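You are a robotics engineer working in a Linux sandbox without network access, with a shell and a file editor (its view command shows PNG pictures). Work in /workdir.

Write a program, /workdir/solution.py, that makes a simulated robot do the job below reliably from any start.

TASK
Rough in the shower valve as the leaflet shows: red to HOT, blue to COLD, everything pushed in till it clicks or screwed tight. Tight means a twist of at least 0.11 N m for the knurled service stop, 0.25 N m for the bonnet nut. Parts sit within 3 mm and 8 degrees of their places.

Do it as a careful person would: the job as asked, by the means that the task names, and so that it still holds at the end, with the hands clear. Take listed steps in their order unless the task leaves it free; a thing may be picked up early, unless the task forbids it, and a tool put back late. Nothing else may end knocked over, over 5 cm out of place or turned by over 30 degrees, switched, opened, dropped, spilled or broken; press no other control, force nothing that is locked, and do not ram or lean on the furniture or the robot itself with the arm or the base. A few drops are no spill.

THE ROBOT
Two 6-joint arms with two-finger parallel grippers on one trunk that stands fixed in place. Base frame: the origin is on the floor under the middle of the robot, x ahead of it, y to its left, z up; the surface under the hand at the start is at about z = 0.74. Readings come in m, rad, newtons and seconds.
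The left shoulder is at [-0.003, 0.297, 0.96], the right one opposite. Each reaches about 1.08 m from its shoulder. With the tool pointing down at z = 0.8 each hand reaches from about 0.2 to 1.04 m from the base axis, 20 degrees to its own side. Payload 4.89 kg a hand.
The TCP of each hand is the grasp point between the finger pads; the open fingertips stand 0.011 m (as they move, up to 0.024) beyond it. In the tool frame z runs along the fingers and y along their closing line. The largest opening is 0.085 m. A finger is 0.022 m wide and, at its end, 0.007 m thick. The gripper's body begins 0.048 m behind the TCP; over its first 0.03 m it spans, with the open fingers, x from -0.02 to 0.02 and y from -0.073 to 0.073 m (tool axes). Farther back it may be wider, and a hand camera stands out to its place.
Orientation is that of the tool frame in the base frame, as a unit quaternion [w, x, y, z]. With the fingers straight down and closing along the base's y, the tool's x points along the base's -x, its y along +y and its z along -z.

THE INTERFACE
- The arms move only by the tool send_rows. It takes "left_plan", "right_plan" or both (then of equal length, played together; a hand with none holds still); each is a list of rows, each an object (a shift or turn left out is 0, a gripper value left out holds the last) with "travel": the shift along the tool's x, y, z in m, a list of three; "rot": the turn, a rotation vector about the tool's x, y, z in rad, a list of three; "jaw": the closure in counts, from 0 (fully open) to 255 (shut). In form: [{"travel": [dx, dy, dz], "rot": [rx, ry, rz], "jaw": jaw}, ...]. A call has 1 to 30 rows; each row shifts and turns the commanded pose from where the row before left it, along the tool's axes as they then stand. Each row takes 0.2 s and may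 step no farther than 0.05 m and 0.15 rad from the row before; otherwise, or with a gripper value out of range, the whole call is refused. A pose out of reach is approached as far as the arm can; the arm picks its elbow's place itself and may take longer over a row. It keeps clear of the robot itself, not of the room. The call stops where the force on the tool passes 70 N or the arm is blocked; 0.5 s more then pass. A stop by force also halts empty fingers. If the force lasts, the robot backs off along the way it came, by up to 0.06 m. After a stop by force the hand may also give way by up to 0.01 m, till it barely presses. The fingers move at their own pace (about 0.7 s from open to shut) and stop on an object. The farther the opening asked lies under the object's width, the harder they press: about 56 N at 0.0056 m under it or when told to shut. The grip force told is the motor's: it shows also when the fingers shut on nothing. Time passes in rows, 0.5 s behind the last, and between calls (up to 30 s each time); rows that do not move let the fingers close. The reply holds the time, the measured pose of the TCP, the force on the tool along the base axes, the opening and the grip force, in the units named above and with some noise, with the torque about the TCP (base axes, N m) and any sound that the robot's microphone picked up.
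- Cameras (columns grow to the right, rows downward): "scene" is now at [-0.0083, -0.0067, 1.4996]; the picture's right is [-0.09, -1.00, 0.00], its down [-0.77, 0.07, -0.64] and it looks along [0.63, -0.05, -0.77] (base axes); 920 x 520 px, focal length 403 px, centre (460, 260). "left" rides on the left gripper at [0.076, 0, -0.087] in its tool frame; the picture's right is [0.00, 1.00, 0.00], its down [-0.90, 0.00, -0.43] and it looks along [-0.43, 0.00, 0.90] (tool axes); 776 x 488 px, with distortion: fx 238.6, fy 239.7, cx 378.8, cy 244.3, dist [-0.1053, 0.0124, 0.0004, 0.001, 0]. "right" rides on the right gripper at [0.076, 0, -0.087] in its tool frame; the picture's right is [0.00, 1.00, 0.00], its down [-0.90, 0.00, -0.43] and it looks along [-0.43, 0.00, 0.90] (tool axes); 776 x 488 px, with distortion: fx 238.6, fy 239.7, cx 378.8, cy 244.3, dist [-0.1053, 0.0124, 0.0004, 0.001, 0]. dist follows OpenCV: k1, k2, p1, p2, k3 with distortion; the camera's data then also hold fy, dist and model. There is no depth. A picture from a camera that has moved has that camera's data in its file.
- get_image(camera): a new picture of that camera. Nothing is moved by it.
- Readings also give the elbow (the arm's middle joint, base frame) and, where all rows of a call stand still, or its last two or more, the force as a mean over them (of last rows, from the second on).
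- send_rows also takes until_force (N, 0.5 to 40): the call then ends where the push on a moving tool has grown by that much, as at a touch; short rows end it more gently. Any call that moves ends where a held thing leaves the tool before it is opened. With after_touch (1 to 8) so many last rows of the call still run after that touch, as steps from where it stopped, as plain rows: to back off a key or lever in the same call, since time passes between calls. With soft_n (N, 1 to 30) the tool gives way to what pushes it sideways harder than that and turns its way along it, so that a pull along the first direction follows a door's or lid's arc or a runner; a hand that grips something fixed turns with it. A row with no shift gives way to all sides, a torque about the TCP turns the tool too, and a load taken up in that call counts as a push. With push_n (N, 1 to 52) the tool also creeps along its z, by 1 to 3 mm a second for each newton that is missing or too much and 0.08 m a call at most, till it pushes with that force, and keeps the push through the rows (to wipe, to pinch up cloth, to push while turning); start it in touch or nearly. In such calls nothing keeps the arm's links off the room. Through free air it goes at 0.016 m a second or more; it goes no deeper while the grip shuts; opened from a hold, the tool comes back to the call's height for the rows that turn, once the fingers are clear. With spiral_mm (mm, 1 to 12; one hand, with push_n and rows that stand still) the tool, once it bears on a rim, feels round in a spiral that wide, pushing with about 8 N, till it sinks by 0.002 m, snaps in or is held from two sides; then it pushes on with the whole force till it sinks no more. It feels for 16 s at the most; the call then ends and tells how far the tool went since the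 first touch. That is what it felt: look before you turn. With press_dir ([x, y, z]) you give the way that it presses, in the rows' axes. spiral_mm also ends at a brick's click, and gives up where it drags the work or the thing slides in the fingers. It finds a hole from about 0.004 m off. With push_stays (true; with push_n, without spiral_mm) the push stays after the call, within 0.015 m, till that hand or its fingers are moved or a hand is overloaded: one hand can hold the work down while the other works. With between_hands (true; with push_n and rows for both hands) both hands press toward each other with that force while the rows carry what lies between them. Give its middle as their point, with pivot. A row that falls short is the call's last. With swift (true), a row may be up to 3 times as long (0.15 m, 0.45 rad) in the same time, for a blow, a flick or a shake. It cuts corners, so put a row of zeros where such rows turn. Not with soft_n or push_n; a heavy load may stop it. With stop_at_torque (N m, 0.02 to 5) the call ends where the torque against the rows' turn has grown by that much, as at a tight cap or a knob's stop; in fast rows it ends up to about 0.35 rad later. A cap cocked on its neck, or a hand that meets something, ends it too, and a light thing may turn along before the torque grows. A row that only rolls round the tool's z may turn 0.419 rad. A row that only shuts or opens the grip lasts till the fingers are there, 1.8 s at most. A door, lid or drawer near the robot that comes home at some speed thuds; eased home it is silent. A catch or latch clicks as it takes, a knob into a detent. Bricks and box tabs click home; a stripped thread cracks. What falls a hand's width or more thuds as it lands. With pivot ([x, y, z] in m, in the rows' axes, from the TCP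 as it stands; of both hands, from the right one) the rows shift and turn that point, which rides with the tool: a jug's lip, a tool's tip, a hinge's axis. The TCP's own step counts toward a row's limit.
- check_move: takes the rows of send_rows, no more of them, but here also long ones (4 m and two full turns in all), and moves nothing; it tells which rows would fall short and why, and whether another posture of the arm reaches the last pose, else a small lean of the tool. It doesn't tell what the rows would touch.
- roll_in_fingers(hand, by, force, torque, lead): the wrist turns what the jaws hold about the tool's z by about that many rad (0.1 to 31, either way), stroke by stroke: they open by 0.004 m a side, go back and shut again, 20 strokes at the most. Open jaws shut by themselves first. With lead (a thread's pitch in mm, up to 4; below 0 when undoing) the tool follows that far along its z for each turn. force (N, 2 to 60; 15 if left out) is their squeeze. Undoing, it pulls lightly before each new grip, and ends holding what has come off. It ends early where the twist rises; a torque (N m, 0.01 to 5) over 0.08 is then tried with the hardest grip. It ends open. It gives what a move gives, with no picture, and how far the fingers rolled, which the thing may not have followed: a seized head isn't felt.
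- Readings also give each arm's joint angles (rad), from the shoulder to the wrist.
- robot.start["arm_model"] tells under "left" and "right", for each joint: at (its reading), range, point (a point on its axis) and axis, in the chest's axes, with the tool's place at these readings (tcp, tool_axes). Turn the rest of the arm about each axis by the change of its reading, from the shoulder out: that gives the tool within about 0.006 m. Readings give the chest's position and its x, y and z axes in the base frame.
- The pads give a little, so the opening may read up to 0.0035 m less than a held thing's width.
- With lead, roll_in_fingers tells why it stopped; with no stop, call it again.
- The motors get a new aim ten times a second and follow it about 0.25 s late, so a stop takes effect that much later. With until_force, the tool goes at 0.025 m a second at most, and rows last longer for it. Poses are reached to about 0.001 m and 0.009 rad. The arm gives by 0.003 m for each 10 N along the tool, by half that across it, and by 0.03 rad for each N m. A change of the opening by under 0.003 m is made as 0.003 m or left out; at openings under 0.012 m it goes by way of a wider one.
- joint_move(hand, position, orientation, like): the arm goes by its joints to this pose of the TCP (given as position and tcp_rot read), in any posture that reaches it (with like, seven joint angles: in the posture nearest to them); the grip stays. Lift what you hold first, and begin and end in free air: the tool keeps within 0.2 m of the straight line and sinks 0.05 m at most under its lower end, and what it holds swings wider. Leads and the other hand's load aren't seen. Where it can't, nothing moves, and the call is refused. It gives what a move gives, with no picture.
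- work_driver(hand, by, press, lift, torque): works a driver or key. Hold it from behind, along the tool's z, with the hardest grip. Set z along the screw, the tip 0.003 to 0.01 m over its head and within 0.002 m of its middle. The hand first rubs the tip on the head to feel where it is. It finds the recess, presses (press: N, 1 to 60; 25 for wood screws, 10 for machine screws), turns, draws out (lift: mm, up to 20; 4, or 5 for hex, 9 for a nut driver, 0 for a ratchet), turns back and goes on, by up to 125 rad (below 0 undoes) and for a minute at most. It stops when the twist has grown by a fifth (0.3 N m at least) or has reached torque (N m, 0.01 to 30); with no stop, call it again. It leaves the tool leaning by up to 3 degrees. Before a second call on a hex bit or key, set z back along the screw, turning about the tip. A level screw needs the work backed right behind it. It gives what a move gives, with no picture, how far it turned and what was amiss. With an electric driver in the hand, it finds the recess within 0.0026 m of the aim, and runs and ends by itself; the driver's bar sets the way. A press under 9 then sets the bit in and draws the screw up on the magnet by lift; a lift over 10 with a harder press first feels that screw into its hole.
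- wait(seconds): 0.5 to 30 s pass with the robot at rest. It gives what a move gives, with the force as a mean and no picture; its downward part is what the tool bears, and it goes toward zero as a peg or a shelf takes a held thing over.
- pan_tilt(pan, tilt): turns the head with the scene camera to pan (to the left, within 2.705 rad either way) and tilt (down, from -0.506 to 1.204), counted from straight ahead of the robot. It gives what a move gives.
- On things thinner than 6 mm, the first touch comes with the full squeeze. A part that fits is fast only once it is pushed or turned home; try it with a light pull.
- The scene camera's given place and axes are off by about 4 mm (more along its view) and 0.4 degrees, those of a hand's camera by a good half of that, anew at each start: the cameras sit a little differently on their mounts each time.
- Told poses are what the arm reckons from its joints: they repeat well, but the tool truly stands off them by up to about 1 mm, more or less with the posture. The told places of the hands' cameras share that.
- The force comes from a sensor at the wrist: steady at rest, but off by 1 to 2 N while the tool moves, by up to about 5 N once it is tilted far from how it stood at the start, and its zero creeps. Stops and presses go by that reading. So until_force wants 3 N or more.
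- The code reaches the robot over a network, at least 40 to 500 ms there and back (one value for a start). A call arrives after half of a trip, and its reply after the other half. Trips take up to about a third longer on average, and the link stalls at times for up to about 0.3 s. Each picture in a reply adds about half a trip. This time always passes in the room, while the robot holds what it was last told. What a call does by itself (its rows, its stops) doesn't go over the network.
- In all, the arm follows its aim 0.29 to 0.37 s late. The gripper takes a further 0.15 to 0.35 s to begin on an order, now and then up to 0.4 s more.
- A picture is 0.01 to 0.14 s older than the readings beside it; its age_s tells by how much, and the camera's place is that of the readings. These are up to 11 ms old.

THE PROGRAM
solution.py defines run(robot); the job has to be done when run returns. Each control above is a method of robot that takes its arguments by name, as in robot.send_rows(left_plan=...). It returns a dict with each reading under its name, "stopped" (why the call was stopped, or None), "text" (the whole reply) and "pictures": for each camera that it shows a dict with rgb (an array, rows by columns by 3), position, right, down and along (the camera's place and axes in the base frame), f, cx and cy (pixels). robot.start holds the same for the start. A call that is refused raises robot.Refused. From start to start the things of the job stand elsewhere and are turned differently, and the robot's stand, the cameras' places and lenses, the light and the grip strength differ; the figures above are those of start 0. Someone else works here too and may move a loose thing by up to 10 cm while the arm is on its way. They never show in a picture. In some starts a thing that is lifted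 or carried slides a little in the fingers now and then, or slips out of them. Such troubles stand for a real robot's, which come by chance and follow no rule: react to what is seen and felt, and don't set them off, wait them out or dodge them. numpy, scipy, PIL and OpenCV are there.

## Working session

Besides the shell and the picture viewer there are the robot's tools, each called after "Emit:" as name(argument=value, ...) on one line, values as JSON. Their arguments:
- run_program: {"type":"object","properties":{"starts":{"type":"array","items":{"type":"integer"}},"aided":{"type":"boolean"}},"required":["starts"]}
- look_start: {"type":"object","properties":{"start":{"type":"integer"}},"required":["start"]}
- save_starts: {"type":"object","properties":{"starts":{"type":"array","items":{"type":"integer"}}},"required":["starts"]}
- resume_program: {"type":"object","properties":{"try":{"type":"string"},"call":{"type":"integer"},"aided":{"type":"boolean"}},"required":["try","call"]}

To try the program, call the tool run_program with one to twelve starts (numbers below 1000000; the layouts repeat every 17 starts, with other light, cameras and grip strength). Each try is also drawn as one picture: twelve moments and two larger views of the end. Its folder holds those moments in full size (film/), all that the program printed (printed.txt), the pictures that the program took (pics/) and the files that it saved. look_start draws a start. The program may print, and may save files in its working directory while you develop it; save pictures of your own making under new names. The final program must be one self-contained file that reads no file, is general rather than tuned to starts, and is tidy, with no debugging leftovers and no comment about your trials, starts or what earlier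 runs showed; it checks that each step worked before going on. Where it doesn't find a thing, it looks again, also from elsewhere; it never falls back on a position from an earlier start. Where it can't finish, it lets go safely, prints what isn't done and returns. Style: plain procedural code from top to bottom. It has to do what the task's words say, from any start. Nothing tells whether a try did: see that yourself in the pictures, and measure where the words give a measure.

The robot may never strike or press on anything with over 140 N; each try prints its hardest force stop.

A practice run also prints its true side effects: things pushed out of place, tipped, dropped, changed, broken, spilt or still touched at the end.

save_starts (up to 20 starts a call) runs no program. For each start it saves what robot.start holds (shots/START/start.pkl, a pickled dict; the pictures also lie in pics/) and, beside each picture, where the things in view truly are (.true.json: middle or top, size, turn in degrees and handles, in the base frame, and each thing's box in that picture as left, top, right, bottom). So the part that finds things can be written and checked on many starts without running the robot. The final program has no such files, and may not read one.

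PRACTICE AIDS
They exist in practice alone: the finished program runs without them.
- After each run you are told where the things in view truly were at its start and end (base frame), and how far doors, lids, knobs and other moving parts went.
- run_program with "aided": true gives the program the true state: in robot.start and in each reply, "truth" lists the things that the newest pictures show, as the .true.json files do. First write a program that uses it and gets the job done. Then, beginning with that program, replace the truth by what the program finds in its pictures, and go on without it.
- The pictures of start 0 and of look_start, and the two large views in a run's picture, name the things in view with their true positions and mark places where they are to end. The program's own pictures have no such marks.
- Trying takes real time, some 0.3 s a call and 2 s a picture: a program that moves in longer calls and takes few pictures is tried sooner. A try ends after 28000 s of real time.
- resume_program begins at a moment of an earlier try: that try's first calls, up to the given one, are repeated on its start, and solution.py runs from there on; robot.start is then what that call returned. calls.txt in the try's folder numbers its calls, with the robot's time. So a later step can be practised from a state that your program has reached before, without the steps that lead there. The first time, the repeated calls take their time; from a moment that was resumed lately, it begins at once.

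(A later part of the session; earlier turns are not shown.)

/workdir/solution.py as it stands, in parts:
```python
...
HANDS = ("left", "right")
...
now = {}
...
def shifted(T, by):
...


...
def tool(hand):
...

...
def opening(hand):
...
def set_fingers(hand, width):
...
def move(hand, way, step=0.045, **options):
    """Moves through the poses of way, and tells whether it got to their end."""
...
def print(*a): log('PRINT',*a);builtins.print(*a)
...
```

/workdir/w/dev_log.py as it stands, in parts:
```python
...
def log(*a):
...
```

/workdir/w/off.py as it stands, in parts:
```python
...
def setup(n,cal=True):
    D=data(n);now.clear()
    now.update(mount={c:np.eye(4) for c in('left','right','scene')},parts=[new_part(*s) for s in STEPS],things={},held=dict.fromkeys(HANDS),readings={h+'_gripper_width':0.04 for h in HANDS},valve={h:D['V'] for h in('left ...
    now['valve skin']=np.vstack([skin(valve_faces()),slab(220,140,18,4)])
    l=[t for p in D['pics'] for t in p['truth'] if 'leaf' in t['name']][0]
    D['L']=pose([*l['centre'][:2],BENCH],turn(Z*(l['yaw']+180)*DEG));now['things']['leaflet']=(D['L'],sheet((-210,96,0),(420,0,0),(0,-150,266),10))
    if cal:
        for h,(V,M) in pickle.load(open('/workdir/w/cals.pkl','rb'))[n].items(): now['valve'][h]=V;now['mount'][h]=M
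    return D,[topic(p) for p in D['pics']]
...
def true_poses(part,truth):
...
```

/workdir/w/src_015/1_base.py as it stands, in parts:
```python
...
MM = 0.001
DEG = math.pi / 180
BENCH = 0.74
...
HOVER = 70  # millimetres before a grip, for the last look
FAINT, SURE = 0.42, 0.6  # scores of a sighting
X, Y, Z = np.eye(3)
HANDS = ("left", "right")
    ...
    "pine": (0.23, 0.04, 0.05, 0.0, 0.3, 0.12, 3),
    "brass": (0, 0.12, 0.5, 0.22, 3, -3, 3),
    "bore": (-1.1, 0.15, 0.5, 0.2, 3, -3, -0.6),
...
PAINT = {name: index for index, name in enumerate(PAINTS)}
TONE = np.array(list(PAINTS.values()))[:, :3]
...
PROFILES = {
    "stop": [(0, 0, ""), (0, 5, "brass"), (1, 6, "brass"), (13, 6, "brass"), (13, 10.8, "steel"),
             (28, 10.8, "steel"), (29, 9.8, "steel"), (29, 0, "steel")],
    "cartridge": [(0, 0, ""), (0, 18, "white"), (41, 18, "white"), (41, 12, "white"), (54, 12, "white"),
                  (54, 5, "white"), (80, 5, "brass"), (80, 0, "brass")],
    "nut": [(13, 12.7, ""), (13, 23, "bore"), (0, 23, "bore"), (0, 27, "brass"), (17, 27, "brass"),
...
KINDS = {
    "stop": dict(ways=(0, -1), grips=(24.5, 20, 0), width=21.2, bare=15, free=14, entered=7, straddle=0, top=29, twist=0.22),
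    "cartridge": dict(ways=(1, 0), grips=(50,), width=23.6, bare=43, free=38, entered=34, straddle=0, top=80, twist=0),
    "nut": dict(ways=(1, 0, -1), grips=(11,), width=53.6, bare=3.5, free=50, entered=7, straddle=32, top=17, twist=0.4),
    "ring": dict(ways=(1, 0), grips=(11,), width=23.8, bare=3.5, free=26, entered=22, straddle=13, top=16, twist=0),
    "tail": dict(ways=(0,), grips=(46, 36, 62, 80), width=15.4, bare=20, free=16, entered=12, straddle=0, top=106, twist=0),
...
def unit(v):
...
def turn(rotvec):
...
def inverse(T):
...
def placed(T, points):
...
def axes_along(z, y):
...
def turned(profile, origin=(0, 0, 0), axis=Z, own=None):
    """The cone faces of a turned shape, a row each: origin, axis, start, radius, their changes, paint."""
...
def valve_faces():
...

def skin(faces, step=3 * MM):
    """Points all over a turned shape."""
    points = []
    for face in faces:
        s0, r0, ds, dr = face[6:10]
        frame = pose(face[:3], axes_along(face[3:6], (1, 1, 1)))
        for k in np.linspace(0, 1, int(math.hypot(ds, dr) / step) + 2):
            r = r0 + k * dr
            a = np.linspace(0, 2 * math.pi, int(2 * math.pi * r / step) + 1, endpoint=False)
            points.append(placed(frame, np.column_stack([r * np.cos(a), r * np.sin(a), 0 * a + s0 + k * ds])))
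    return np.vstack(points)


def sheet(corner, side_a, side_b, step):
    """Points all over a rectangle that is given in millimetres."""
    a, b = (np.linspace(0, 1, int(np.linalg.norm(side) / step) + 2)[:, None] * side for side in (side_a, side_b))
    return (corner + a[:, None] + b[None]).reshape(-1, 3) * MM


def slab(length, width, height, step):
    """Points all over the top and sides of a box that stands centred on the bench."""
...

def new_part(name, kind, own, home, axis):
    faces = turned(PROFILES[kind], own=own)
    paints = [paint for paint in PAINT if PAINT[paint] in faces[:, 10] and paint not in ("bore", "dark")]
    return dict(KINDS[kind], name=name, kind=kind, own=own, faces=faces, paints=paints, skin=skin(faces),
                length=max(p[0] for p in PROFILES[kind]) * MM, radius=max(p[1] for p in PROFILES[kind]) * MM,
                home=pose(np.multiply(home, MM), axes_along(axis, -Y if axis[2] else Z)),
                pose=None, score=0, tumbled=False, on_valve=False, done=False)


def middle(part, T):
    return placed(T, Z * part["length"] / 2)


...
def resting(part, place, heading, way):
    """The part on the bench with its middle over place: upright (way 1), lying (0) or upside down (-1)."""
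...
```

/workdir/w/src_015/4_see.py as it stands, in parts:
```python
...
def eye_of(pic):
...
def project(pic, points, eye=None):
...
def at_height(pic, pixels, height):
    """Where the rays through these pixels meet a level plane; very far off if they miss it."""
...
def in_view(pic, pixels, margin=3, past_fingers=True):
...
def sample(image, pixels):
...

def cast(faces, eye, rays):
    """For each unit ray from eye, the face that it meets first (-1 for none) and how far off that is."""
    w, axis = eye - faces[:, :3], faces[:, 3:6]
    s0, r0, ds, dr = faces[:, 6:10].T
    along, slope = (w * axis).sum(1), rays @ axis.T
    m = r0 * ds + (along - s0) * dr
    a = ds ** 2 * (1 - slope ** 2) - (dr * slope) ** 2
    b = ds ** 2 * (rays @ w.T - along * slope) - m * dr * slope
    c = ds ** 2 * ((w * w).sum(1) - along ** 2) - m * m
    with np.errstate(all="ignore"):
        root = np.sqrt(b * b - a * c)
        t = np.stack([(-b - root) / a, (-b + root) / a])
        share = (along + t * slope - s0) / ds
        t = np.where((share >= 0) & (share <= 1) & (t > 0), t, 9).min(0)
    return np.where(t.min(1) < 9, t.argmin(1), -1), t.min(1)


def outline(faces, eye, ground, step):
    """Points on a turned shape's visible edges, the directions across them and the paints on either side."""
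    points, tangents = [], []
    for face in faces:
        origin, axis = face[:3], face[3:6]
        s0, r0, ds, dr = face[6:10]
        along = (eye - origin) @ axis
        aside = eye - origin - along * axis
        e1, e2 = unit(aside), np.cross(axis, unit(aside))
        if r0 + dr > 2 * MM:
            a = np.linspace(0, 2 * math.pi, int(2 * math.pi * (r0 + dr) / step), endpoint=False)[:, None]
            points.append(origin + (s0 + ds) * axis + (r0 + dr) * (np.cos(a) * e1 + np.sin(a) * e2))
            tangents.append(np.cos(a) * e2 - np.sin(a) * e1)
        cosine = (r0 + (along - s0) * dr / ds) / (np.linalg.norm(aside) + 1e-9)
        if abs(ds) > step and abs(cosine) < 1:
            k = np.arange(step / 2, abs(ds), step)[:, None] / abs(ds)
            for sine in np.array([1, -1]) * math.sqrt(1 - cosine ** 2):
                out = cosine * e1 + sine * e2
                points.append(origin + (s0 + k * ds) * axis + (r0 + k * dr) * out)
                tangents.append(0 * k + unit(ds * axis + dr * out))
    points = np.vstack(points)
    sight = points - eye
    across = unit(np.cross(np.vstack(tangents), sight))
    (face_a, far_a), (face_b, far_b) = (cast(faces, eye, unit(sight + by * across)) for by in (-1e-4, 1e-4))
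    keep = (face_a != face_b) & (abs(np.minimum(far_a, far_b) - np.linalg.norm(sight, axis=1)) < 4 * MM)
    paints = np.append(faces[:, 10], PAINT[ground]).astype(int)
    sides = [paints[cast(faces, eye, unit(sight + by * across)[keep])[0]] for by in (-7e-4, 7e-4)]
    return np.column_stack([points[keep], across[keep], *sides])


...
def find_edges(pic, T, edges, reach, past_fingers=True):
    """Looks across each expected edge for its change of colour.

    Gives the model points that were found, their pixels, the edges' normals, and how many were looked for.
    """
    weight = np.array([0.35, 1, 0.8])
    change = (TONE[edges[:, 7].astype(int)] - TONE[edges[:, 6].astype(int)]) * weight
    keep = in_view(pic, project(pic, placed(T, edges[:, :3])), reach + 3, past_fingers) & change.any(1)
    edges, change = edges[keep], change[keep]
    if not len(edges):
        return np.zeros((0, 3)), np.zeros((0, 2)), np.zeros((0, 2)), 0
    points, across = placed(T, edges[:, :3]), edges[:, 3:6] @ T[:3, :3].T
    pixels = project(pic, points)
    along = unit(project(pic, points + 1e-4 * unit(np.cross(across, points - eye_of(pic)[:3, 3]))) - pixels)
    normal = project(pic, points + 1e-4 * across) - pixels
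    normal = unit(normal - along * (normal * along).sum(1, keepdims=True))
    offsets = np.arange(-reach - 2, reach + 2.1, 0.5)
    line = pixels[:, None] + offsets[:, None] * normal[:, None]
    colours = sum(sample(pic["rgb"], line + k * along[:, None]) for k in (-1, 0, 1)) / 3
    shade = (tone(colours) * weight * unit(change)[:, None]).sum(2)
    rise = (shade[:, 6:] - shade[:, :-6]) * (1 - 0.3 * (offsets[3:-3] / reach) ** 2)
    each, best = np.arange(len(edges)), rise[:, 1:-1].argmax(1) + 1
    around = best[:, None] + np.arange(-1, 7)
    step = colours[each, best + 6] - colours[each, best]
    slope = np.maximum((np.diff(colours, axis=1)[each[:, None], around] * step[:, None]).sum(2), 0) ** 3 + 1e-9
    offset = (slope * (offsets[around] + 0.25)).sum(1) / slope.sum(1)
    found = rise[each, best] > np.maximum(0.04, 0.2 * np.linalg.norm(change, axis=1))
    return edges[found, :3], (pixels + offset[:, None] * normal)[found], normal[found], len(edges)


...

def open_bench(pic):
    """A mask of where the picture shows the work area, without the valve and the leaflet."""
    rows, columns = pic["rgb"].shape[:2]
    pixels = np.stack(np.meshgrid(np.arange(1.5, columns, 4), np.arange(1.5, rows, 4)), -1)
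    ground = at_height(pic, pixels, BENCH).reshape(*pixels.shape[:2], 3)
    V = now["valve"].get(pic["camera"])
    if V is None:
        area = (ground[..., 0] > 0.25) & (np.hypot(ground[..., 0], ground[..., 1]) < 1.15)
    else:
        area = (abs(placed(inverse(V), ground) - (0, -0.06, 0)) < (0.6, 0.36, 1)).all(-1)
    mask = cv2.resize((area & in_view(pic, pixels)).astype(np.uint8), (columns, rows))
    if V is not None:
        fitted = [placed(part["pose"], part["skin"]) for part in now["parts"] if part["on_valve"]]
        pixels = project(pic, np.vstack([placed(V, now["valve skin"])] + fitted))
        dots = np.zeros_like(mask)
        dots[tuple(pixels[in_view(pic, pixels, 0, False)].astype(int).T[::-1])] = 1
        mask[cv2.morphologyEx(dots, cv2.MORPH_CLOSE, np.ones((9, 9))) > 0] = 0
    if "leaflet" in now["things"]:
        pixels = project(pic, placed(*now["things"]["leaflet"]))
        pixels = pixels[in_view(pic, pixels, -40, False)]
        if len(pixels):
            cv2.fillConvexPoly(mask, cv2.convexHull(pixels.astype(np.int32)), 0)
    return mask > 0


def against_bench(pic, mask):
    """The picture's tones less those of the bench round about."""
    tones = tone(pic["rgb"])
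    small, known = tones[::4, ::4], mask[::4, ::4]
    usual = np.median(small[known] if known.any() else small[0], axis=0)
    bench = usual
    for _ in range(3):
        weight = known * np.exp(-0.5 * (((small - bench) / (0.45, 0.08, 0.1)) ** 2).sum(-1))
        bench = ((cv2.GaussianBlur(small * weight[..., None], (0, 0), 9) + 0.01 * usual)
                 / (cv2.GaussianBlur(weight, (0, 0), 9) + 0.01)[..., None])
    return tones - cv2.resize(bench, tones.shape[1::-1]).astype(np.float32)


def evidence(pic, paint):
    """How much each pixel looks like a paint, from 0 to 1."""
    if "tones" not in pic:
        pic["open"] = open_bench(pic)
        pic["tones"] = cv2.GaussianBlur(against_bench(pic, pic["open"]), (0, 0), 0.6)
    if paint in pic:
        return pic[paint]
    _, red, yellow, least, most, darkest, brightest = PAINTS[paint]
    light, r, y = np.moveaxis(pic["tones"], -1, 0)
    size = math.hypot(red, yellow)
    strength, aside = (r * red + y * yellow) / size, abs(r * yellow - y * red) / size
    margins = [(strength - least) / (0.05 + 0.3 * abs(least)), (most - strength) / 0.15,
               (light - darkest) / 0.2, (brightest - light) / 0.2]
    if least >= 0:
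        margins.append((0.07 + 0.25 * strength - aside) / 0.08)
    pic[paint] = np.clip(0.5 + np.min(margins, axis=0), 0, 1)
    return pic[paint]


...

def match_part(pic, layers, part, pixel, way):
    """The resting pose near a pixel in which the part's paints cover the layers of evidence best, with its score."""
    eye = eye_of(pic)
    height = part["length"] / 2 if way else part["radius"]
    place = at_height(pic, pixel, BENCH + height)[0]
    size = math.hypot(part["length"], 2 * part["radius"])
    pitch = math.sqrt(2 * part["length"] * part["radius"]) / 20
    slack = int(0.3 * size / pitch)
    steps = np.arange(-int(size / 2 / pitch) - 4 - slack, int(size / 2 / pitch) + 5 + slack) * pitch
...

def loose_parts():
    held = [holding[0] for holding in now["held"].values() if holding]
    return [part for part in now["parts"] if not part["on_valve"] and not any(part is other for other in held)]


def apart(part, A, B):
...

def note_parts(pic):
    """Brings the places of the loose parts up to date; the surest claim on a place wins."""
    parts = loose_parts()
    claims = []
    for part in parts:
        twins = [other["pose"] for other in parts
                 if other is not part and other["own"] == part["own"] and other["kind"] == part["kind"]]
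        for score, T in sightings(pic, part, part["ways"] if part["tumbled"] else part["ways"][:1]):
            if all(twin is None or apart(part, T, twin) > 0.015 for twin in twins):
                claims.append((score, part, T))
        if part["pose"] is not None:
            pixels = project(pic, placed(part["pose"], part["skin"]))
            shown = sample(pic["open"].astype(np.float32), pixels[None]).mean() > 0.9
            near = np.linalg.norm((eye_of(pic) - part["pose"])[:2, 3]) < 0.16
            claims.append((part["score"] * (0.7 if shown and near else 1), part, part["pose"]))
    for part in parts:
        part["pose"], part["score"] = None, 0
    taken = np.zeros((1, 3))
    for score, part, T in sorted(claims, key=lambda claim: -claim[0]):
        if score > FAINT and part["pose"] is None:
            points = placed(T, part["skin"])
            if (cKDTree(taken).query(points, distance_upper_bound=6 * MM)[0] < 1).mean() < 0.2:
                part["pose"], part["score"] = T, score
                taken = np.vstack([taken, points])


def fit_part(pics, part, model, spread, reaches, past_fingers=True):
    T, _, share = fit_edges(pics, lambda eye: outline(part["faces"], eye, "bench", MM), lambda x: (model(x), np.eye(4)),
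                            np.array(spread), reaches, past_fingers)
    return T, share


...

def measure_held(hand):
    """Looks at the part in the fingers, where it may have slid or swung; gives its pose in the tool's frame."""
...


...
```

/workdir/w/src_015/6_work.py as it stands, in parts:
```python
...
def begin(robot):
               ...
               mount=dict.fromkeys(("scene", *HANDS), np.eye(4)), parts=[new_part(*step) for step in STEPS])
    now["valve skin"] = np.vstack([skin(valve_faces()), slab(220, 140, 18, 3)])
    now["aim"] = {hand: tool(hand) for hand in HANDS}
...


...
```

View /workdir/w/a.png

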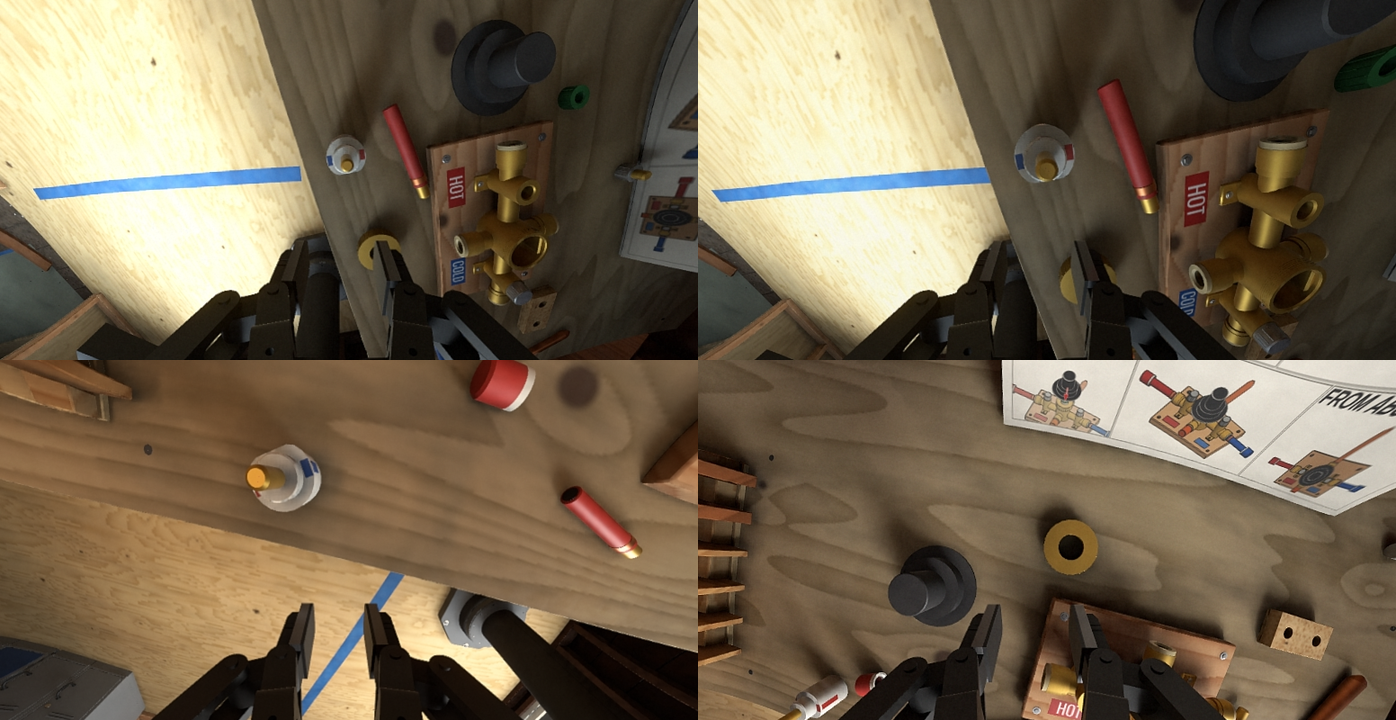

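```bash
cd /workdir; cat > w/dev_drop.py <<'E'

np.set_printoptions(suppress=True,precision=3,linewidth=200)
def run(robot):
    now.update(robot=robot, readings=robot.start, snaps=0)
    hand=min(HANDS,key=opening);now['aim']={h:tool(h) for h in HANDS}
    W=tool(hand);print(W[:3,3],robot.start['time_s'])
    ok=move(hand,[shifted(W,(0,0.0,0.03)),shifted(W,(0.04,0.12,0.03))],0.012)
    print(ok,now['readings']['text'].splitlines()[-2:],tool(hand)[:3,3],opening(hand),now['readings']['time_s'])
    for i in range(5):
        r=robot.get_image(camera=hand)
        print([(t['centre'],t.get('tilt')) for t in r['truth'] if 'stop' in t['name']])
E
cat src/*.py w/dev_drop.py > solution.py
```

```text
(no output)
```

Emit:
resume_program(try="016_start24", call=63, aided=true)

```text
start 24: the program ran to its end; ended at 236 s after 6 calls; force stops 0; side effects: none; picture: runs/017_start24/film.png
truly, at the start (base frame, m): valve cartridge middle [0.683, 0.289, 0.78], turned 131.0 degrees; red supply tail middle [0.715, 0.228, 0.748], turned 148.0 degrees; red test cap middle [0.834, 0.378, 0.752], turned 166.0 degrees; knurled service stop middle [0.59, -0.014, 0.751], turned 125.0 degrees; blue supply tail middle [0.486, -0.024, 0.748], turned -36.0 degrees; blue test cap middle [0.549, -0.036, 0.752], turned -62.0 degrees; knurled service stop middle [0.658, -0.184, 0.751], turned 156.0 degrees; copper riser middle [0.576, -0.249, 0.748], turned 72.0 degrees; blanking plug middle [0.535, 0.077, 0.752], turned -129.0 degrees; bonnet nut middle [0.6, 0.189, 0.748], turned -27.0 degrees; limit ring middle [0.866, 0.107, 0.748], turned -95.0 degrees; plaster guard middle [0.831, 0.201, 0.768], turned -23.0 degrees; drilled block middle [0.633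, -0.124, 0.75], turned -135.0 degrees
truly, at the end (base frame, m): 
[ 0.673 -0.19   0.807] 231.3
False ['head pan, tilt: [-0.033, 0.853]', 'stopped in row 14 (right hand): the held thing left the tool; the commanded pose is now the measured one'] [ 0.713 -0.069  0.838] 0.0 234.9
[]
[]
[]
[]
[]
```

```bash
cd /workdir; ls runs/017_start24/pics runs/017_start24/film | tr '\n' ' '; python w/m.py w/a.png 2 0.8 - $(ls runs/017_start24/pics/*right.png | tail -5 | sed -n '1p;5p')
```

```text
runs/017_start24/film: 00_0s.png 01_11s.png 02_25s.png 03_36s.png 04_55s.png 05_71s.png 06_106s.png 07_135s.png 08_167s.png 09_192s.png 10_222s.png 11_236s.png  runs/017_start24/pics: 088_right.json 088_right.png 089_right.json 089_right.png 090_right.json 090_right.png 091_right.json 091_right.png 092_right.json 092_right.png (1240, 390)
```

View /workdir/w/a.png

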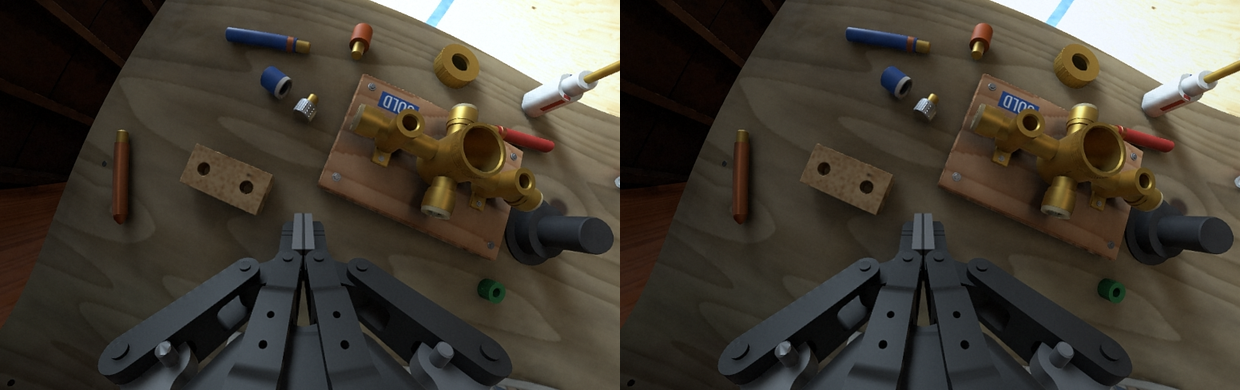

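```bash
cd /workdir; cat > w/dev_drop.py <<'E'

np.set_printoptions(suppress=True,precision=3,linewidth=200)
def run(robot):
    now.update(robot=robot, readings=robot.start, snaps=0)
    hand=min(HANDS,key=opening);now['aim']={h:tool(h) for h in HANDS}
    W=tool(hand);print(W[:3,3],robot.start['time_s'])
    ok=move(hand,[shifted(W,(0.02,0.06,0.03))],0.02)
    for i in range(16):
        r=robot.get_image(camera=hand)
        print([(t['centre'],t.get('tilt')) for t in r['truth'] if 'stop' in t['name']])
    move(hand,[shifted(W,(0.02,0.06,0.2))]);set_fingers(hand,80)
    r=robot.get_image(camera=hand)
    print([(t['centre'],t.get('tilt')) for t in r['truth'] if 'stop' in t['name']])
E
cat src/*.py w/dev_drop.py > solution.py
```

```text
(no output)
```

Emit:
resume_program(try="016_start24", call=63, aided=true)

```text
start 24: the program ran to its end; ended at 239 s after 20 calls; force stops 0; side effects: none; picture: runs/018_start24/film.png
truly, at the start (base frame, m): valve cartridge middle [0.683, 0.289, 0.78], turned 131.0 degrees; red supply tail middle [0.715, 0.228, 0.748], turned 148.0 degrees; red test cap middle [0.834, 0.378, 0.752], turned 166.0 degrees; knurled service stop middle [0.59, -0.014, 0.751], turned 125.0 degrees; blue supply tail middle [0.486, -0.024, 0.748], turned -36.0 degrees; blue test cap middle [0.549, -0.036, 0.752], turned -62.0 degrees; knurled service stop middle [0.658, -0.184, 0.751], turned 156.0 degrees; copper riser middle [0.576, -0.249, 0.748], turned 72.0 degrees; blanking plug middle [0.535, 0.077, 0.752], turned -129.0 degrees; bonnet nut middle [0.6, 0.189, 0.748], turned -27.0 degrees; limit ring middle [0.866, 0.107, 0.748], turned -95.0 degrees; plaster guard middle [0.831, 0.201, 0.768], turned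 -23.0 degrees; drilled block middle [0.633, -0.124, 0.75], turned -135.0 degrees
truly, at the end (base frame, m): valve cartridge middle [0.683, 0.289, 0.78], turned 131.0 degrees; red supply tail middle [0.715, 0.228, 0.748], turned 148.0 degrees; red test cap middle [0.834, 0.378, 0.752], turned 166.0 degrees; knurled service stop middle [0.59, -0.014, 0.751], turned 125.0 degrees; blue supply tail middle [0.486, -0.024, 0.748], turned -36.0 degrees; blue test cap middle [0.549, -0.036, 0.752], turned -62.0 degrees; knurled service stop middle [0.756, -0.182, 0.751], turned -161.0 degrees; copper riser middle [0.576, -0.249, 0.748], turned 72.0 degrees; blanking plug middle [0.535, 0.077, 0.752], turned -129.0 degrees; bonnet nut middle [0.6, 0.189, 0.748], turned -27.0 degrees; limit ring middle [0.866, 0.107, 0.748], turned -95.0 degrees; plaster guard middle [0.831, 0.201, 0.768], turned -23.0 degrees; drilled block middle [0.623, -0.118, 0.75], turned -130.0 degrees; leaflet middle [0.989, -0.07, 0.873], turned -125.0 degrees
[ 0.673 -0.19   0.807] 231.3
[([0.59, -0.014, 0.751], 90), ([0.677, -0.124, 0.82], 90)]
[([0.59, -0.014, 0.751], 90), ([0.677, -0.124, 0.82], 90)]
[([0.59, -0.014, 0.751], 90), ([0.677, -0.124, 0.82], 90)]
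[([0.59, -0.014, 0.751], 90), ([0.677, -0.124, 0.82], 90)]
[([0.59, -0.014, 0.751], 90), ([0.677, -0.124, 0.82], 90)]
[([0.59, -0.014, 0.751], 90), ([0.677, -0.124, 0.82], 90)]
[([0.59, -0.014, 0.751], 90), ([0.677, -0.124, 0.82], 90)]
[([0.59, -0.014, 0.751], 90), ([0.677, -0.124, 0.82], 90)]
[([0.59, -0.014, 0.751], 90), ([0.677, -0.124, 0.82], 90)]
[([0.59, -0.014, 0.751], 90), ([0.677, -0.124, 0.82], 90)]
[([0.59, -0.014, 0.751], 90), ([0.677, -0.124, 0.82], 90)]
[([0.59, -0.014, 0.751], 90), ([0.677, -0.124, 0.82], 90)]
[([0.59, -0.014, 0.751], 90), ([0.677, -0.124, 0.82], 90)]
[([0.59, -0.014, 0.751], 90), ([0.677, -0.124, 0.82], 90)]
[([0.59, -0.014, 0.751], 90), ([0.677, -0.124, 0.82], 90)]
[([0.59, -0.014, 0.751], 90), ([0.677, -0.124, 0.82], 90)]
[([0.59, -0.014, 0.751], 90), ([0.756, -0.182, 0.751], 90)]
```

```bash
cd /workdir; cat w/t8.py; cat w/data.py
python - <<'E'
s=open('src/4_see.py').read()
a=s.index('def open_bench(pic):');b=s.index('def against_bench(')
s=s[:a]+'''def work_area(pic):
    """A mask of where the picture shows the part of the bench that matters."""
    rows, columns = pic["rgb"].shape[:2]
    pixels = np.stack(np.meshgrid(np.arange(1.5, columns, 4), np.arange(1.5, rows, 4)), -1)
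    ground = at_height(pic, pixels, BENCH).reshape(*pixels.shape[:2], 3)
    V = now["valve"].get(pic["camera"])
    if V is None:
        area = (ground[..., 0] > 0.25) & (np.hypot(ground[..., 0], ground[..., 1]) < 1.15)
    else:
        area = (abs(placed(inverse(V), ground) - (0, -0.09, 0)) < (0.6, 0.39, 1)).all(-1)
    return cv2.resize((area & in_view(pic, pixels)).astype(np.uint8), (columns, rows)) > 0


def expected(pic, parts):
    """The paint (0 for the bench) and the distance that each pixel should show of the valve, the leaflet and these parts."""
    paints, far = np.zeros(pic["rgb"].shape[:2], np.uint8), np.full(pic["rgb"].shape[:2], 9000, np.float32)
    if "leaflet" in now["things"]:
        pixels = project(pic, placed(*now["things"]["leaflet"]))
        pixels = pixels[in_view(pic, pixels, -40, False)]
        if len(pixels):
            cv2.fillConvexPoly(paints, cv2.convexHull(pixels.astype(np.int32)), PAINT["print"])
    shapes = [(part["pose"], part["skin"], part["coat"]) for part in parts]
    if now["valve"]:
        shapes.append((now["valve"][pic["camera"]], now["valve skin"], now["valve coat"]))
    for T, points, coat in shapes:
        pixels = project(pic, placed(T, points))
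        shown = in_view(pic, pixels, 0, False)
        # Whole millimetres of distance, with the paint in the decimals, so that the nearest point's paint wins.
        code = np.round(np.linalg.norm(placed(T, points) - eye_of(pic)[:3, 3], axis=1) / MM) + coat / 32
        np.minimum.at(far, tuple(np.round(pixels[shown]).astype(int).T[::-1]), code[shown])
    far = cv2.dilate(cv2.erode(far, np.ones((9, 9))), np.ones((7, 7)))
    return np.where(far < 9000, far % 1 * 32, paints).astype(int), far * MM


def hidden(pic, points, pixels):
    if "far" not in pic:
        return np.zeros(pixels.shape[:-1], bool)
    u, v = np.moveaxis(np.clip(pixels, 0, np.array(pic["far"].shape[::-1]) - 1).astype(int), -1, 0)
    return pic["far"][v, u] < np.linalg.norm(points - eye_of(pic)[:3, 3], axis=-1) - 6 * MM


'''+s[b:]
s=s.replace('''        pic["open"] = open_bench(pic)
''','''        pic["open"] = work_area(pic) & (expected(pic, [part for part in now["parts"] if part["on_valve"]])[0] == 0)
''')
a=s.index('def match_part(');b=s.index('def loose_parts(')
s=s[:a]+'''def discounted(pic, known, paints):
    """A copy of the picture with evidence for these paints, which says little where a known thing has a like paint."""
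    shown, far = expected(pic, known)
    area, hues = work_area(pic), unit(TONE[:, 1:])
    layers = {}
    for paint in paints:
        alike = hues @ hues[PAINT[paint]] > 0.72
        alike[[PAINT["bench"], PAINT["board"], PAINT["print"]]] = False, False, True
        layers[paint] = np.minimum(evidence(pic, paint), np.where(alike[shown], UNTOLD, area)).astype(np.float32)
    ground = np.maximum(evidence(pic, "bench"), shown > 0).astype(np.float32)
    return dict(pic, layers=layers, far=far, ground=ground)


def colour_scores(pics, part, centres, axes):
    """For many middles and axes of the part: how well each of its paints shows there and not beside, at most 1."""
    total = weights = 0
    for pic in pics:
        sight = unit(eye_of(pic)[:3, 3] - centres)
        cosine = np.clip((sight * axes).sum(1), -1, 1)
        aside = unit(sight - cosine[:, None] * axes)
        aspect = np.round(np.arccos(cosine) / ASPECT).astype(int)
        points = centres[:, None, None] + part["spots"][aspect] @ np.stack([aside, np.cross(axes, aside), axes], 1)[:, None]
        pixels = project(pic, points)
        shown = in_view(pic, pixels) & ~hidden(pic, points, pixels)
        for k, paint in enumerate(part["paints"]):
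            on, beside = np.split(np.where(shown[:, k], sample(pic["layers"][paint], pixels[:, k]), UNTOLD), 2, axis=1)
            fit = on.mean(1) - 0.8 * np.maximum(beside - UNTOLD, 0).mean(1) / (1 - UNTOLD)
            weight = part["weights"][aspect, k] * (0.3 + shown[:, k].mean(1))
            total, weights = total + weight * np.log(0.1 + 0.9 * np.maximum(fit, 0)), weights + weight
    return np.exp(total / weights)


def best_match(pics, part, centres, axes, shifts, swings):
    """Improves on guesses of the part's middle and axis, varying them in the given directions; gives (score, pose)."""
    chance = np.random.default_rng(0)
    for spread in 0.7 ** np.arange(2 + sum(shifts) + sum(swings)):
        best = np.argsort(-colour_scores(pics, part, centres, axes))[:4 + 4 * len(pics)].repeat(10)
        noise = spread * chance.normal(size=(2, len(best), 3)) * (np.arange(len(best)) % 10 > 0)[:, None]
        centres = centres[best] + noise[0] * shifts * 0.4 * part["radius"]
        axes = unit(axes[best] + noise[1] * swings * min(0.4, 1.5 * part["radius"] / part["length"]))
    scores = colour_scores(pics, part, centres, axes)
    centre, axis = centres[scores.argmax()], axes[scores.argmax()]
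    return scores.max(), pose(centre - axis * part["length"] / 2, axes_along(axis, Z if abs(axis[2]) < 0.7 else Y))


def sightings(pic, part, anyhow=False):
    """Each place where the picture may show the part, resting in its usual way or anyhow, as (score, pose)."""
    blobs = cv2.morphologyEx((pic["layers"][part["own"]] > 0.5).astype(np.uint8), cv2.MORPH_CLOSE, np.ones((5, 5)))
    _, _, stats, pixels = cv2.connectedComponentsWithStats(blobs)
    way, size = part["ways"][0], math.hypot(part["length"], 2 * part["radius"])
    places = at_height(pic, pixels, middle(part, resting(part, (0, 0), 0, way))[2])
    scale = pic["focal"][0] / ((places - eye_of(pic)[:3, 3]) @ eye_of(pic)[:3, 2])
    share = stats[:, 4] / scale ** 2 / (2 * part["length"] * part["radius"])
    swings = np.array((1, 1, 1) if anyhow else (0, 0, 0) if way else (1, 1, 0))
    noise = np.random.default_rng(0).normal(size=(2, 40 + 30 * sum(swings) ** 2, 3))
    found = []
    for k in [k for k in np.argsort(abs(np.log(share / 0.8))) if k and 0.12 < share[k] < 4 and stats[k, 4] > 25][:9]:
        around = cv2.getRectSubPix(pic["ground"], (int(2 * size * scale[k]) + 1,) * 2, tuple(pixels[k]))
        if around.mean() > 0.1:
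            score, T = best_match([pic], part, places[k] + noise[0] * (1, 1, 0) * 0.5 * part["radius"],
                                  unit(noise[1] * swings + 1e-3 * way * Z), (1, 1, 0), swings)
            found.append((score * min(1.0, 0.5 + 2.5 * around.mean()), T))
    return [(score, T) for score, T in found if score > FAINT]


'''+s[b:]
a=s.index('def note_parts(');b=s.index('def fit_part(')
s=s[:a]+'''def known_besides(part):
    return [other for other in now["parts"] if other is not part and other["score"] > SURE]


def note_parts(pic):
    """Brings the places of the loose parts up to date; the surest claim on a place wins."""
    parts = [part for part in loose_parts() if not part["tumbled"]]
    fixed = [part for part in now["parts"] if part["on_valve"] or (part["tumbled"] and part["pose"] is not None)]
    pic = discounted(pic, fixed, {paint for part in parts for paint in part["paints"]})
    claims = []
    for part in parts:
        twins = [other["pose"] for other in parts
                 if other is not part and other["own"] == part["own"] and other["kind"] == part["kind"]]
        for score, T in sightings(pic, part):
            if all(twin is None or apart(part, T, twin) > 0.015 for twin in twins):
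                claims.append((score, part, T, True))
        if part["pose"] is not None:
            pixels = project(pic, placed(part["pose"], part["skin"]))
            shown = sample(pic["open"].astype(np.float32), pixels[None]).mean() > 0.9
            near = np.linalg.norm((eye_of(pic) - part["pose"])[:2, 3]) < 0.16
            claims.append((part["score"] * (0.7 if shown and near else 1), part, part["pose"], False))
    for part in parts:
        part["pose"], part["score"] = None, 0
    taken = np.zeros((1, 3))
    for score, part, T, fresh in sorted(claims, key=lambda claim: -claim[0]):
        if score > FAINT and part["pose"] is None:
            points = placed(T, part["skin"])
            on_bench = cKDTree(taken[:, :2]).query(points[:, :2], distance_upper_bound=0.01)[0] < 2 * MM
            in_picture = cKDTree(project(pic, taken)).query(project(pic, points), distance_upper_bound=9)[0] < 3
            if on_bench.mean() < 0.3 and not (fresh and in_picture.mean() > 0.6):
                part["pose"], part["score"] = T, score
                taken = np.vstack([taken, points])


'''+s[b:]
s=s.replace('''    keep = in_view(pic, project(pic, placed(T, edges[:, :3])), reach + 3, past_fingers) & change.any(1)
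    edges, change = edges[keep], change[keep]
    if not len(edges):
        return np.zeros((0, 3)), np.zeros((0, 2)), np.zeros((0, 2)), 0
    points, across = placed(T, edges[:, :3]), edges[:, 3:6] @ T[:3, :3].T
    pixels = project(pic, points)
''','''    points = placed(T, edges[:, :3])
    pixels = project(pic, points)
    keep = in_view(pic, pixels, reach + 3, past_fingers) & ~hidden(pic, points, pixels) & change.any(1)
    edges, change, points, pixels = edges[keep], change[keep], points[keep], pixels[keep]
    if not len(edges):
        return points, pixels, pixels, 0
    across = edges[:, 3:6] @ T[:3, :3].T
''')
s=s.replace('''def measure_held(hand):''','''def measure_anyhow(pics, part, place):
    """The pose of a part that lies or leans anyhow near a place, from views from several sides; None if it isn't there."""
    pics = [discounted(pic, known_besides(part), part["paints"]) for pic in pics]
    steps = np.arange(-0.07, 0.071, 0.005)
    points = np.stack(np.meshgrid(place[0] + steps, place[1] + steps, BENCH + np.arange(0.008, 0.13, 0.005)), -1)
    points = points.reshape(len(steps), -1, 3)
    votes = sum(sample(cv2.GaussianBlur(pic["layers"][part["own"]], (0, 0), 3), project(pic, points)) for pic in pics)
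    chance = np.random.default_rng(0)
    likely = points.reshape(-1, 3)[np.argsort(-votes.ravel())[:int(part["length"] * part["radius"] ** 2 / 3e-8)]]
    score, T = best_match(pics, part, chance.choice(likely, 2000), unit(chance.normal(size=(2000, 3))), (1, 1, 1), (1, 1, 1))
    centre = pose(Z * part["length"] / 2)
    found, share = fit_part(pics, part, lambda x: T @ centre @ pose(x[:3], turn((*x[3:], 0))) @ inverse(centre),
                            [0.004] * 3 + [0.2] * 2, (6, 4, 3, 2))
    return found if score > FAINT and score + share > 1 else None


def measure_held(hand):''')
open('src/4_see.py','w').write(s)

s=open('src/1_base.py').read()
s=s.replace('''FAINT, SURE = 0.42, 0.6  # scores of a sighting
''','''UNTOLD, FAINT, SURE = 0.35, 0.45, 0.62  # scores of a sighting
ASPECT = 5 * DEG
''')
s=s.replace('''    "brass": (0, 0.12''','''    "print": (0.5, -0.1, -0.2, 0.09, 0.55, -3, 3),
    "brass": (0, 0.12''')
a=s.index('def skin(faces');b=s.index('def sheet(')
s=s[:a]+'''def skin(faces, step=3 * MM):
    """Points all over a turned shape, and their paints."""
    points, coat = [], []
    for face in faces:
        s0, r0, ds, dr = face[6:10]
        frame = pose(face[:3], axes_along(face[3:6], (1, 1, 1)))
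        for k in np.linspace(0, 1, int(math.hypot(ds, dr) / step) + 2):
            r = r0 + k * dr
            a = np.linspace(0, 2 * math.pi, int(2 * math.pi * r / step) + 1, endpoint=False)
            points.append(placed(frame, np.column_stack([r * np.cos(a), r * np.sin(a), 0 * a + s0 + k * ds])))
            coat += [face[10]] * len(a)
    return np.vstack(points), np.array(coat)


'''+s[b:]
a=s.index('def new_part(');b=s.index('def middle(')
s=s[:a]+'''def valve_skin():
    """Points all over the valve and its board, and their paints."""
    (points, coat), board = skin(valve_faces()), slab(220, 140, 18, 3)
    x, y, _ = board.T / MM
    label = np.where(x > 0, PAINT["red"], PAINT["blue"])
    on_label = (abs(abs(x) - 60) < 24) & (abs(y - 46) < 11.5)
    return np.vstack([points, board]), np.append(coat, np.where(on_label, label, PAINT["board"]))


def cast(faces, eye, rays):
    """For each unit ray from eye, the face that it meets first (-1 for none) and how far off that is."""
    w, axis = eye - faces[:, :3], faces[:, 3:6]
    s0, r0, ds, dr = faces[:, 6:10].T
    along, slope = (w * axis).sum(1), rays @ axis.T
    m = r0 * ds + (along - s0) * dr
    a = ds ** 2 * (1 - slope ** 2) - (dr * slope) ** 2
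    b = ds ** 2 * (rays @ w.T - along * slope) - m * dr * slope
    c = ds ** 2 * ((w * w).sum(1) - along ** 2) - m * m
    with np.errstate(all="ignore"):
        root = np.sqrt(b * b - a * c)
        t = np.stack([(-b - root) / a, (-b + root) / a])
        share = (along + t * slope - s0) / ds
        t = np.where((share >= 0) & (share <= 1) & (t > 0), t, 9).min(0)
    return np.where(t.min(1) < 9, t.argmin(1), -1), t.min(1)


def aspects(part):
    """How the part looks from each angle to its axis, for each of its paints.

    Gives points from its middle, half of them on the paint and half just beside it, and the paint's weight.
    """
    centre, pitch = Z * part["length"] / 2, math.sqrt(2 * part["length"] * part["radius"]) / 20
    half = int(math.hypot(part["length"] / 2, part["radius"]) / pitch) + 6
    steps = np.arange(-half, half + 1) * pitch
    order = np.random.default_rng(0).permutation(len(steps) ** 2)
    spots, weights = [], []
    for angle in np.arange(0, 3.15, ASPECT):
        sight = np.array([math.sin(angle), 0, math.cos(angle)])
        rays = unit(placed(pose(-0.22 * sight, axes_along(sight, Y)), np.stack(np.meshgrid(steps, steps, 0), -1).reshape(-1, 3)))
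        face, far = cast(part["faces"], centre + 0.22 * sight, rays)
        points = 0.22 * sight + rays * np.where(face < 0, 0.22, far)[:, None]
        drawing = np.append(part["faces"][:, 10], 0)[face].reshape(len(steps), -1)
        for paint in part["paints"]:
            on = (drawing == PAINT[paint]).astype(np.uint8)
            beside = (cv2.dilate(on, np.ones((7, 7))) - cv2.dilate(on, np.ones((3, 3)))) * (drawing != PAINT["bore"])
            spots += [points[np.resize(order[mask.ravel()[order] > 0], 48)] for mask in (on, beside)]
            weights.append(math.sqrt(on.sum()))
    return np.reshape(spots, (-1, len(part["paints"]), 96, 3)), np.reshape(weights, (-1, len(part["paints"])))


def new_part(name, kind, own, home, axis):
    faces = turned(PROFILES[kind], own=own)
    paints = [paint for paint in PAINT if PAINT[paint] in faces[:, 10] and paint not in ("bore", "dark")]
    part = dict(KINDS[kind], name=name, kind=kind, own=own, faces=faces, paints=paints,
                length=max(p[0] for p in PROFILES[kind]) * MM, radius=max(p[1] for p in PROFILES[kind]) * MM,
                home=pose(np.multiply(home, MM), axes_along(axis, -Y if axis[2] else Z)),
                pose=None, score=0, tumbled=False, on_valve=False, done=False)
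    part["skin"], part["coat"] = skin(faces)
    part["spots"], part["weights"] = aspects(part)
    return part


'''+s[b:]
open('src/1_base.py','w').write(s)
s=open('src/4_see.py').read()
a=s.index('def cast(');b=s.index('def outline(')
open('src/4_see.py','w').write(s[:a]+s[b:])
s=open('src/6_work.py').read()
open('src/6_work.py','w').write(s.replace('''now["valve skin"] = np.vstack([skin(valve_faces()), slab(220, 140, 18, 3)])''','''now["valve skin"], now["valve coat"] = valve_skin()'''))
s=open('w/off.py').read()
open('w/off.py','w').write(s.replace("now['valve skin']=np.vstack([skin(valve_faces()),slab(220,140,18,4)])","now['valve skin'],now['valve coat']=valve_skin()"))
E
cat > w/t11.py <<'E'
from off import *
for n in map(int,sys.argv[1:]):
    D,pics=setup(n);t=time.time();k=0;fp={}
    for p in pics:
        if p['tag']=='survey':
            note_parts(p);k+=1
            for q in now['parts']:
                if q['pose'] is not None and min(apart(q,q['pose'],T) for T in true_poses(q,D['truth']))>0.02: fp[q['kind']]=max(fp.get(q['kind'],0),round(float(q['score']),2))
    o=[]
    for q in now['parts']:
        if q['pose'] is None: o.append(q['kind'][:3]+':NONE');continue
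        T=min(true_poses(q,D['truth']),key=lambda T:apart(q,q['pose'],T))
        o.append('%s %d/%d/%d'%(q['kind'][:3],q['score']*100,apart(q,q['pose'],T)/MM,math.acos(min(1,T[:3,2]@q['pose'][:3,2]))/DEG))
    print(n,' '.join(o),fp,'%.1fs'%((time.time()-t)/k),flush=True)
E
cd w; export OMP_NUM_THREADS=1; (python t11.py 17 19 21 23 25 27 29 31 > o1.txt 2>&1 &  python t11.py 18 20 22 24 26 28 30 32 > o2.txt 2>&1; wait); cat o1.txt o2.txt
```

```text
from off import *
import off
for n in map(int,sys.argv[1:]):
    D,pics=setup(n);t=time.time();o=[n]
    for p in pics:
        if p['tag']=='survey': note_parts(p)
    t=time.time()-t
    for part in now['parts']:
        p=[p for p in pics if p['tag']==part['name']]
        if not p: continue
        p=p[0];G=true_poses(part,p['truth'])
        if not G: continue
        if part['kind']=='stop':
            G=[min(G,key=lambda g:np.linalg.norm((g-p['tool'])[:2,3]))];part=min(now['parts'][:2],key=lambda q:apart(q,q['pose'],G[0]))
        if part['pose'] is None or apart(part,part['pose'],G[0])>0.012: o.append('[SURVEY MISS]')
        note_parts(p)
        T=measure_resting([p],part) if part['pose'] is not None else None
        if T is None: o.append(part['kind']+' NONE');continue
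        g=shifted(G[0],(now['valve'][p['camera']]-D['V'])[:3,3]);sh=fit_part([p],part,lambda x:shifted(T,x),[0.0004]*3,(2,))[1]
        k=0 if part['kind']=='cartridge' else 2
        o.append('%s %d/%d %.1f %.0f|'%(part['kind'][:3],100*part['score'],100*sh,apart(part,T,g)/MM,math.acos(np.clip(T[:3,k]@g[:3,k],-1,1))/DEG))
        for k in list(PAINTS)+['tones']: p.pop(k,0)
    print(*o,round(t))
import pickle,glob,cv2,numpy as np
def data(n):
    D=pickle.load(open(sorted(glob.glob(f'/workdir/runs/*_start{n}/data.pkl'))[-1],'rb'))
    for p in D['pics']: p['rgb']=cv2.imdecode(p['rgb'],1)
    return D
def grid(ims,cols,out='/workdir/w/a.png',sc=1):
    if sc!=1: ims=[cv2.resize(i,None,fx=sc,fy=sc,interpolation=cv2.INTER_AREA if sc<1 else cv2.INTER_CUBIC) for i in ims]
    h=max(i.shape[0] for i in ims);w=max(i.shape[1] for i in ims)
    W=np.zeros((h*((len(ims)+cols-1)//cols),w*min(cols,len(ims)),3),np.uint8)
    for i,im in enumerate(ims): W[i//cols*h:i//cols*h+im.shape[0],i%cols*w:i%cols*w+im.shape[1]]=im
    cv2.imwrite(out,W[...,::-1]);print(W.shape)
17 sto 92/1/6 sto 86/2/7 car 79/1/0 nut 85/1/0 rin 80/2/0 tai 92/0/0 tai 82/0/0 cap 94/1/3 cap 94/1/3 plu 96/0/0 ris 92/1/0 gua 99/3/0 {'stop': 0.47, 'tail': 0.46, 'cap': 0.48, 'plug': 0.5} 1.6s
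19 sto 92/2/2 sto 89/1/1 car 65/1/0 nut 97/0/0 rin 98/1/0 tai 92/1/0 tai 71/2/1 cap 97/0/2 cap 92/2/0 plu 97/0/1 ris 93/0/0 gua 97/3/0 {'stop': 0.66, 'plug': 0.54, 'riser': 0.67, 'tail': 0.46} 1.8s
21 sto 93/2/2 sto 76/196/165 car 85/2/0 nut 97/0/0 rin 93/0/0 tai 96/1/0 tai 84/1/2 cap 97/0/0 cap 81/0/3 plu 97/0/2 ris 88/0/0 gua 99/1/0 {'stop': 0.76, 'tail': 0.57, 'cap': 0.64, 'riser': 0.61} 1.9s
23 sto 91/259/159 sto 91/1/3 car 48/25/0 nut 96/1/0 rin 92/0/0 tai 87/0/1 tai 86/1/0 cap 96/1/1 cap 88/1/3 plu 98/1/2 ris 98/0/0 gua 96/2/0 {'stop': 0.91, 'nut': 0.47, 'tail': 0.45, 'cap': 0.67, 'riser': 0.63, 'cartridge': 0.48} 2.0s
25 sto 91/1/1 sto 85/2/13 car 78/2/0 nut 98/0/0 rin 84/2/0 tai 94/0/0 tai 79/0/1 cap 92/0/0 cap 93/0/3 plu 92/1/0 ris 98/0/1 gua 98/5/0 {'stop': 0.61} 1.8s
27 sto 90/1/6 sto 84/2/22 car 65/105/0 nut 95/1/0 rin 78/1/0 tai 84/2/0 tai 78/0/1 cap 98/1/0 cap 94/1/0 plu 96/0/1 ris 96/0/0 gua 99/4/0 {'stop': 0.89, 'cartridge': 0.65} 1.8s
29 sto 89/0/3 sto 95/1/7 car 69/0/0 nut 99/1/0 rin 83/2/0 tai 97/1/0 tai 88/0/0 cap 97/1/0 cap 97/0/1 plu 98/0/0 ris 89/0/1 gua 97/1/0 {'tail': 0.47, 'cap': 0.69, 'riser': 0.49} 1.8s
31 sto 93/0/2 sto 88/1/13 car 86/5/0 nut 94/2/0 rin 88/1/0 tai 94/1/0 tai 78/1/1 cap 96/1/2 cap 89/0/2 plu 97/3/5 ris 96/1/0 gua 98/0/0 {'stop': 0.82, 'tail': 0.6, 'cap': 0.67, 'riser': 0.55} 2.0s
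18 sto 94/1/5 sto 90/1/6 car 86/0/0 nut 82/1/0 rin 91/0/0 tai 78/1/2 tai 91/1/2 cap 90/2/1 cap 91/0/3 plu 98/0/1 ris 98/1/0 gua 99/0/0 {'stop': 0.64, 'tail': 0.81, 'cap': 0.59, 'riser': 0.59} 1.9s
20 sto 93/1/2 sto 70/1/28 car 84/1/0 nut 92/0/0 rin 95/0/0 tai 98/0/1 tai 52/262/46 cap 95/1/1 cap 86/0/1 plu 94/2/3 ris 97/2/0 gua 98/4/0 {'stop': 0.51, 'nut': 0.51, 'cap': 0.63, 'tail': 0.53} 1.9s
22 sto 97/0/3 sto 93/2/15 car 79/1/0 nut 94/1/0 rin 89/1/0 tai 97/0/0 tai 87/1/0 cap 69/3/22 cap 94/1/4 plu 95/0/1 ris 99/1/1 gua 99/2/0 {'stop': 0.7, 'tail': 0.45, 'cap': 0.48, 'plug': 0.48, 'riser': 0.48} 1.8s
24 sto 96/0/7 sto 95/0/6 car 63/106/0 nut 97/1/0 rin 98/1/0 tai 94/0/1 tai 88/1/0 cap 97/1/2 cap 95/0/1 plu 97/1/2 ris 99/0/0 gua 94/5/0 {'stop': 0.78, 'tail': 0.45, 'riser': 0.52, 'cartridge': 0.64, 'cap': 0.71} 1.9s
26 sto 83/2/9 sto 89/0/0 car 77/1/0 nut 96/1/0 rin 90/0/0 tai 87/0/1 tai 80/0/1 cap 96/0/4 cap 94/0/0 plu 96/0/1 ris 98/1/1 gua 98/3/0 {'stop': 0.73, 'tail': 0.55, 'riser': 0.61, 'cartridge': 0.47, 'ring': 0.76, 'plug': 0.52} 2.0s
28 sto 93/1/3 sto 87/373/148 car 74/2/0 nut 92/1/0 rin 77/1/0 tai 94/1/0 tai 89/1/2 cap 84/2/0 cap 92/2/5 plu 97/1/2 ris 93/4/1 gua 96/1/0 {'stop': 0.87, 'tail': 0.46, 'cap': 0.6, 'plug': 0.65, 'riser': 0.61} 2.1s
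30 sto 84/2/6 sto 84/1/3 car 89/2/0 nut 98/1/0 rin 90/0/0 tai 90/1/0 tai 82/1/3 cap 75/3/19 cap 93/0/0 plu 97/0/1 ris 95/0/0 gua 98/4/0 {'stop': 0.69, 'tail': 0.46, 'cap': 0.49, 'plug': 0.49} 1.7s
32 sto 92/1/6 sto 87/0/2 car 69/1/0 nut 95/2/0 rin 93/1/0 tai 78/1/2 tai 90/0/1 cap 94/1/2 cap 87/0/2 plu 98/0/3 ris 98/1/0 gua 95/4/0 {'tail': 0.61, 'cap': 0.73, 'riser': 0.65} 1.9s
```

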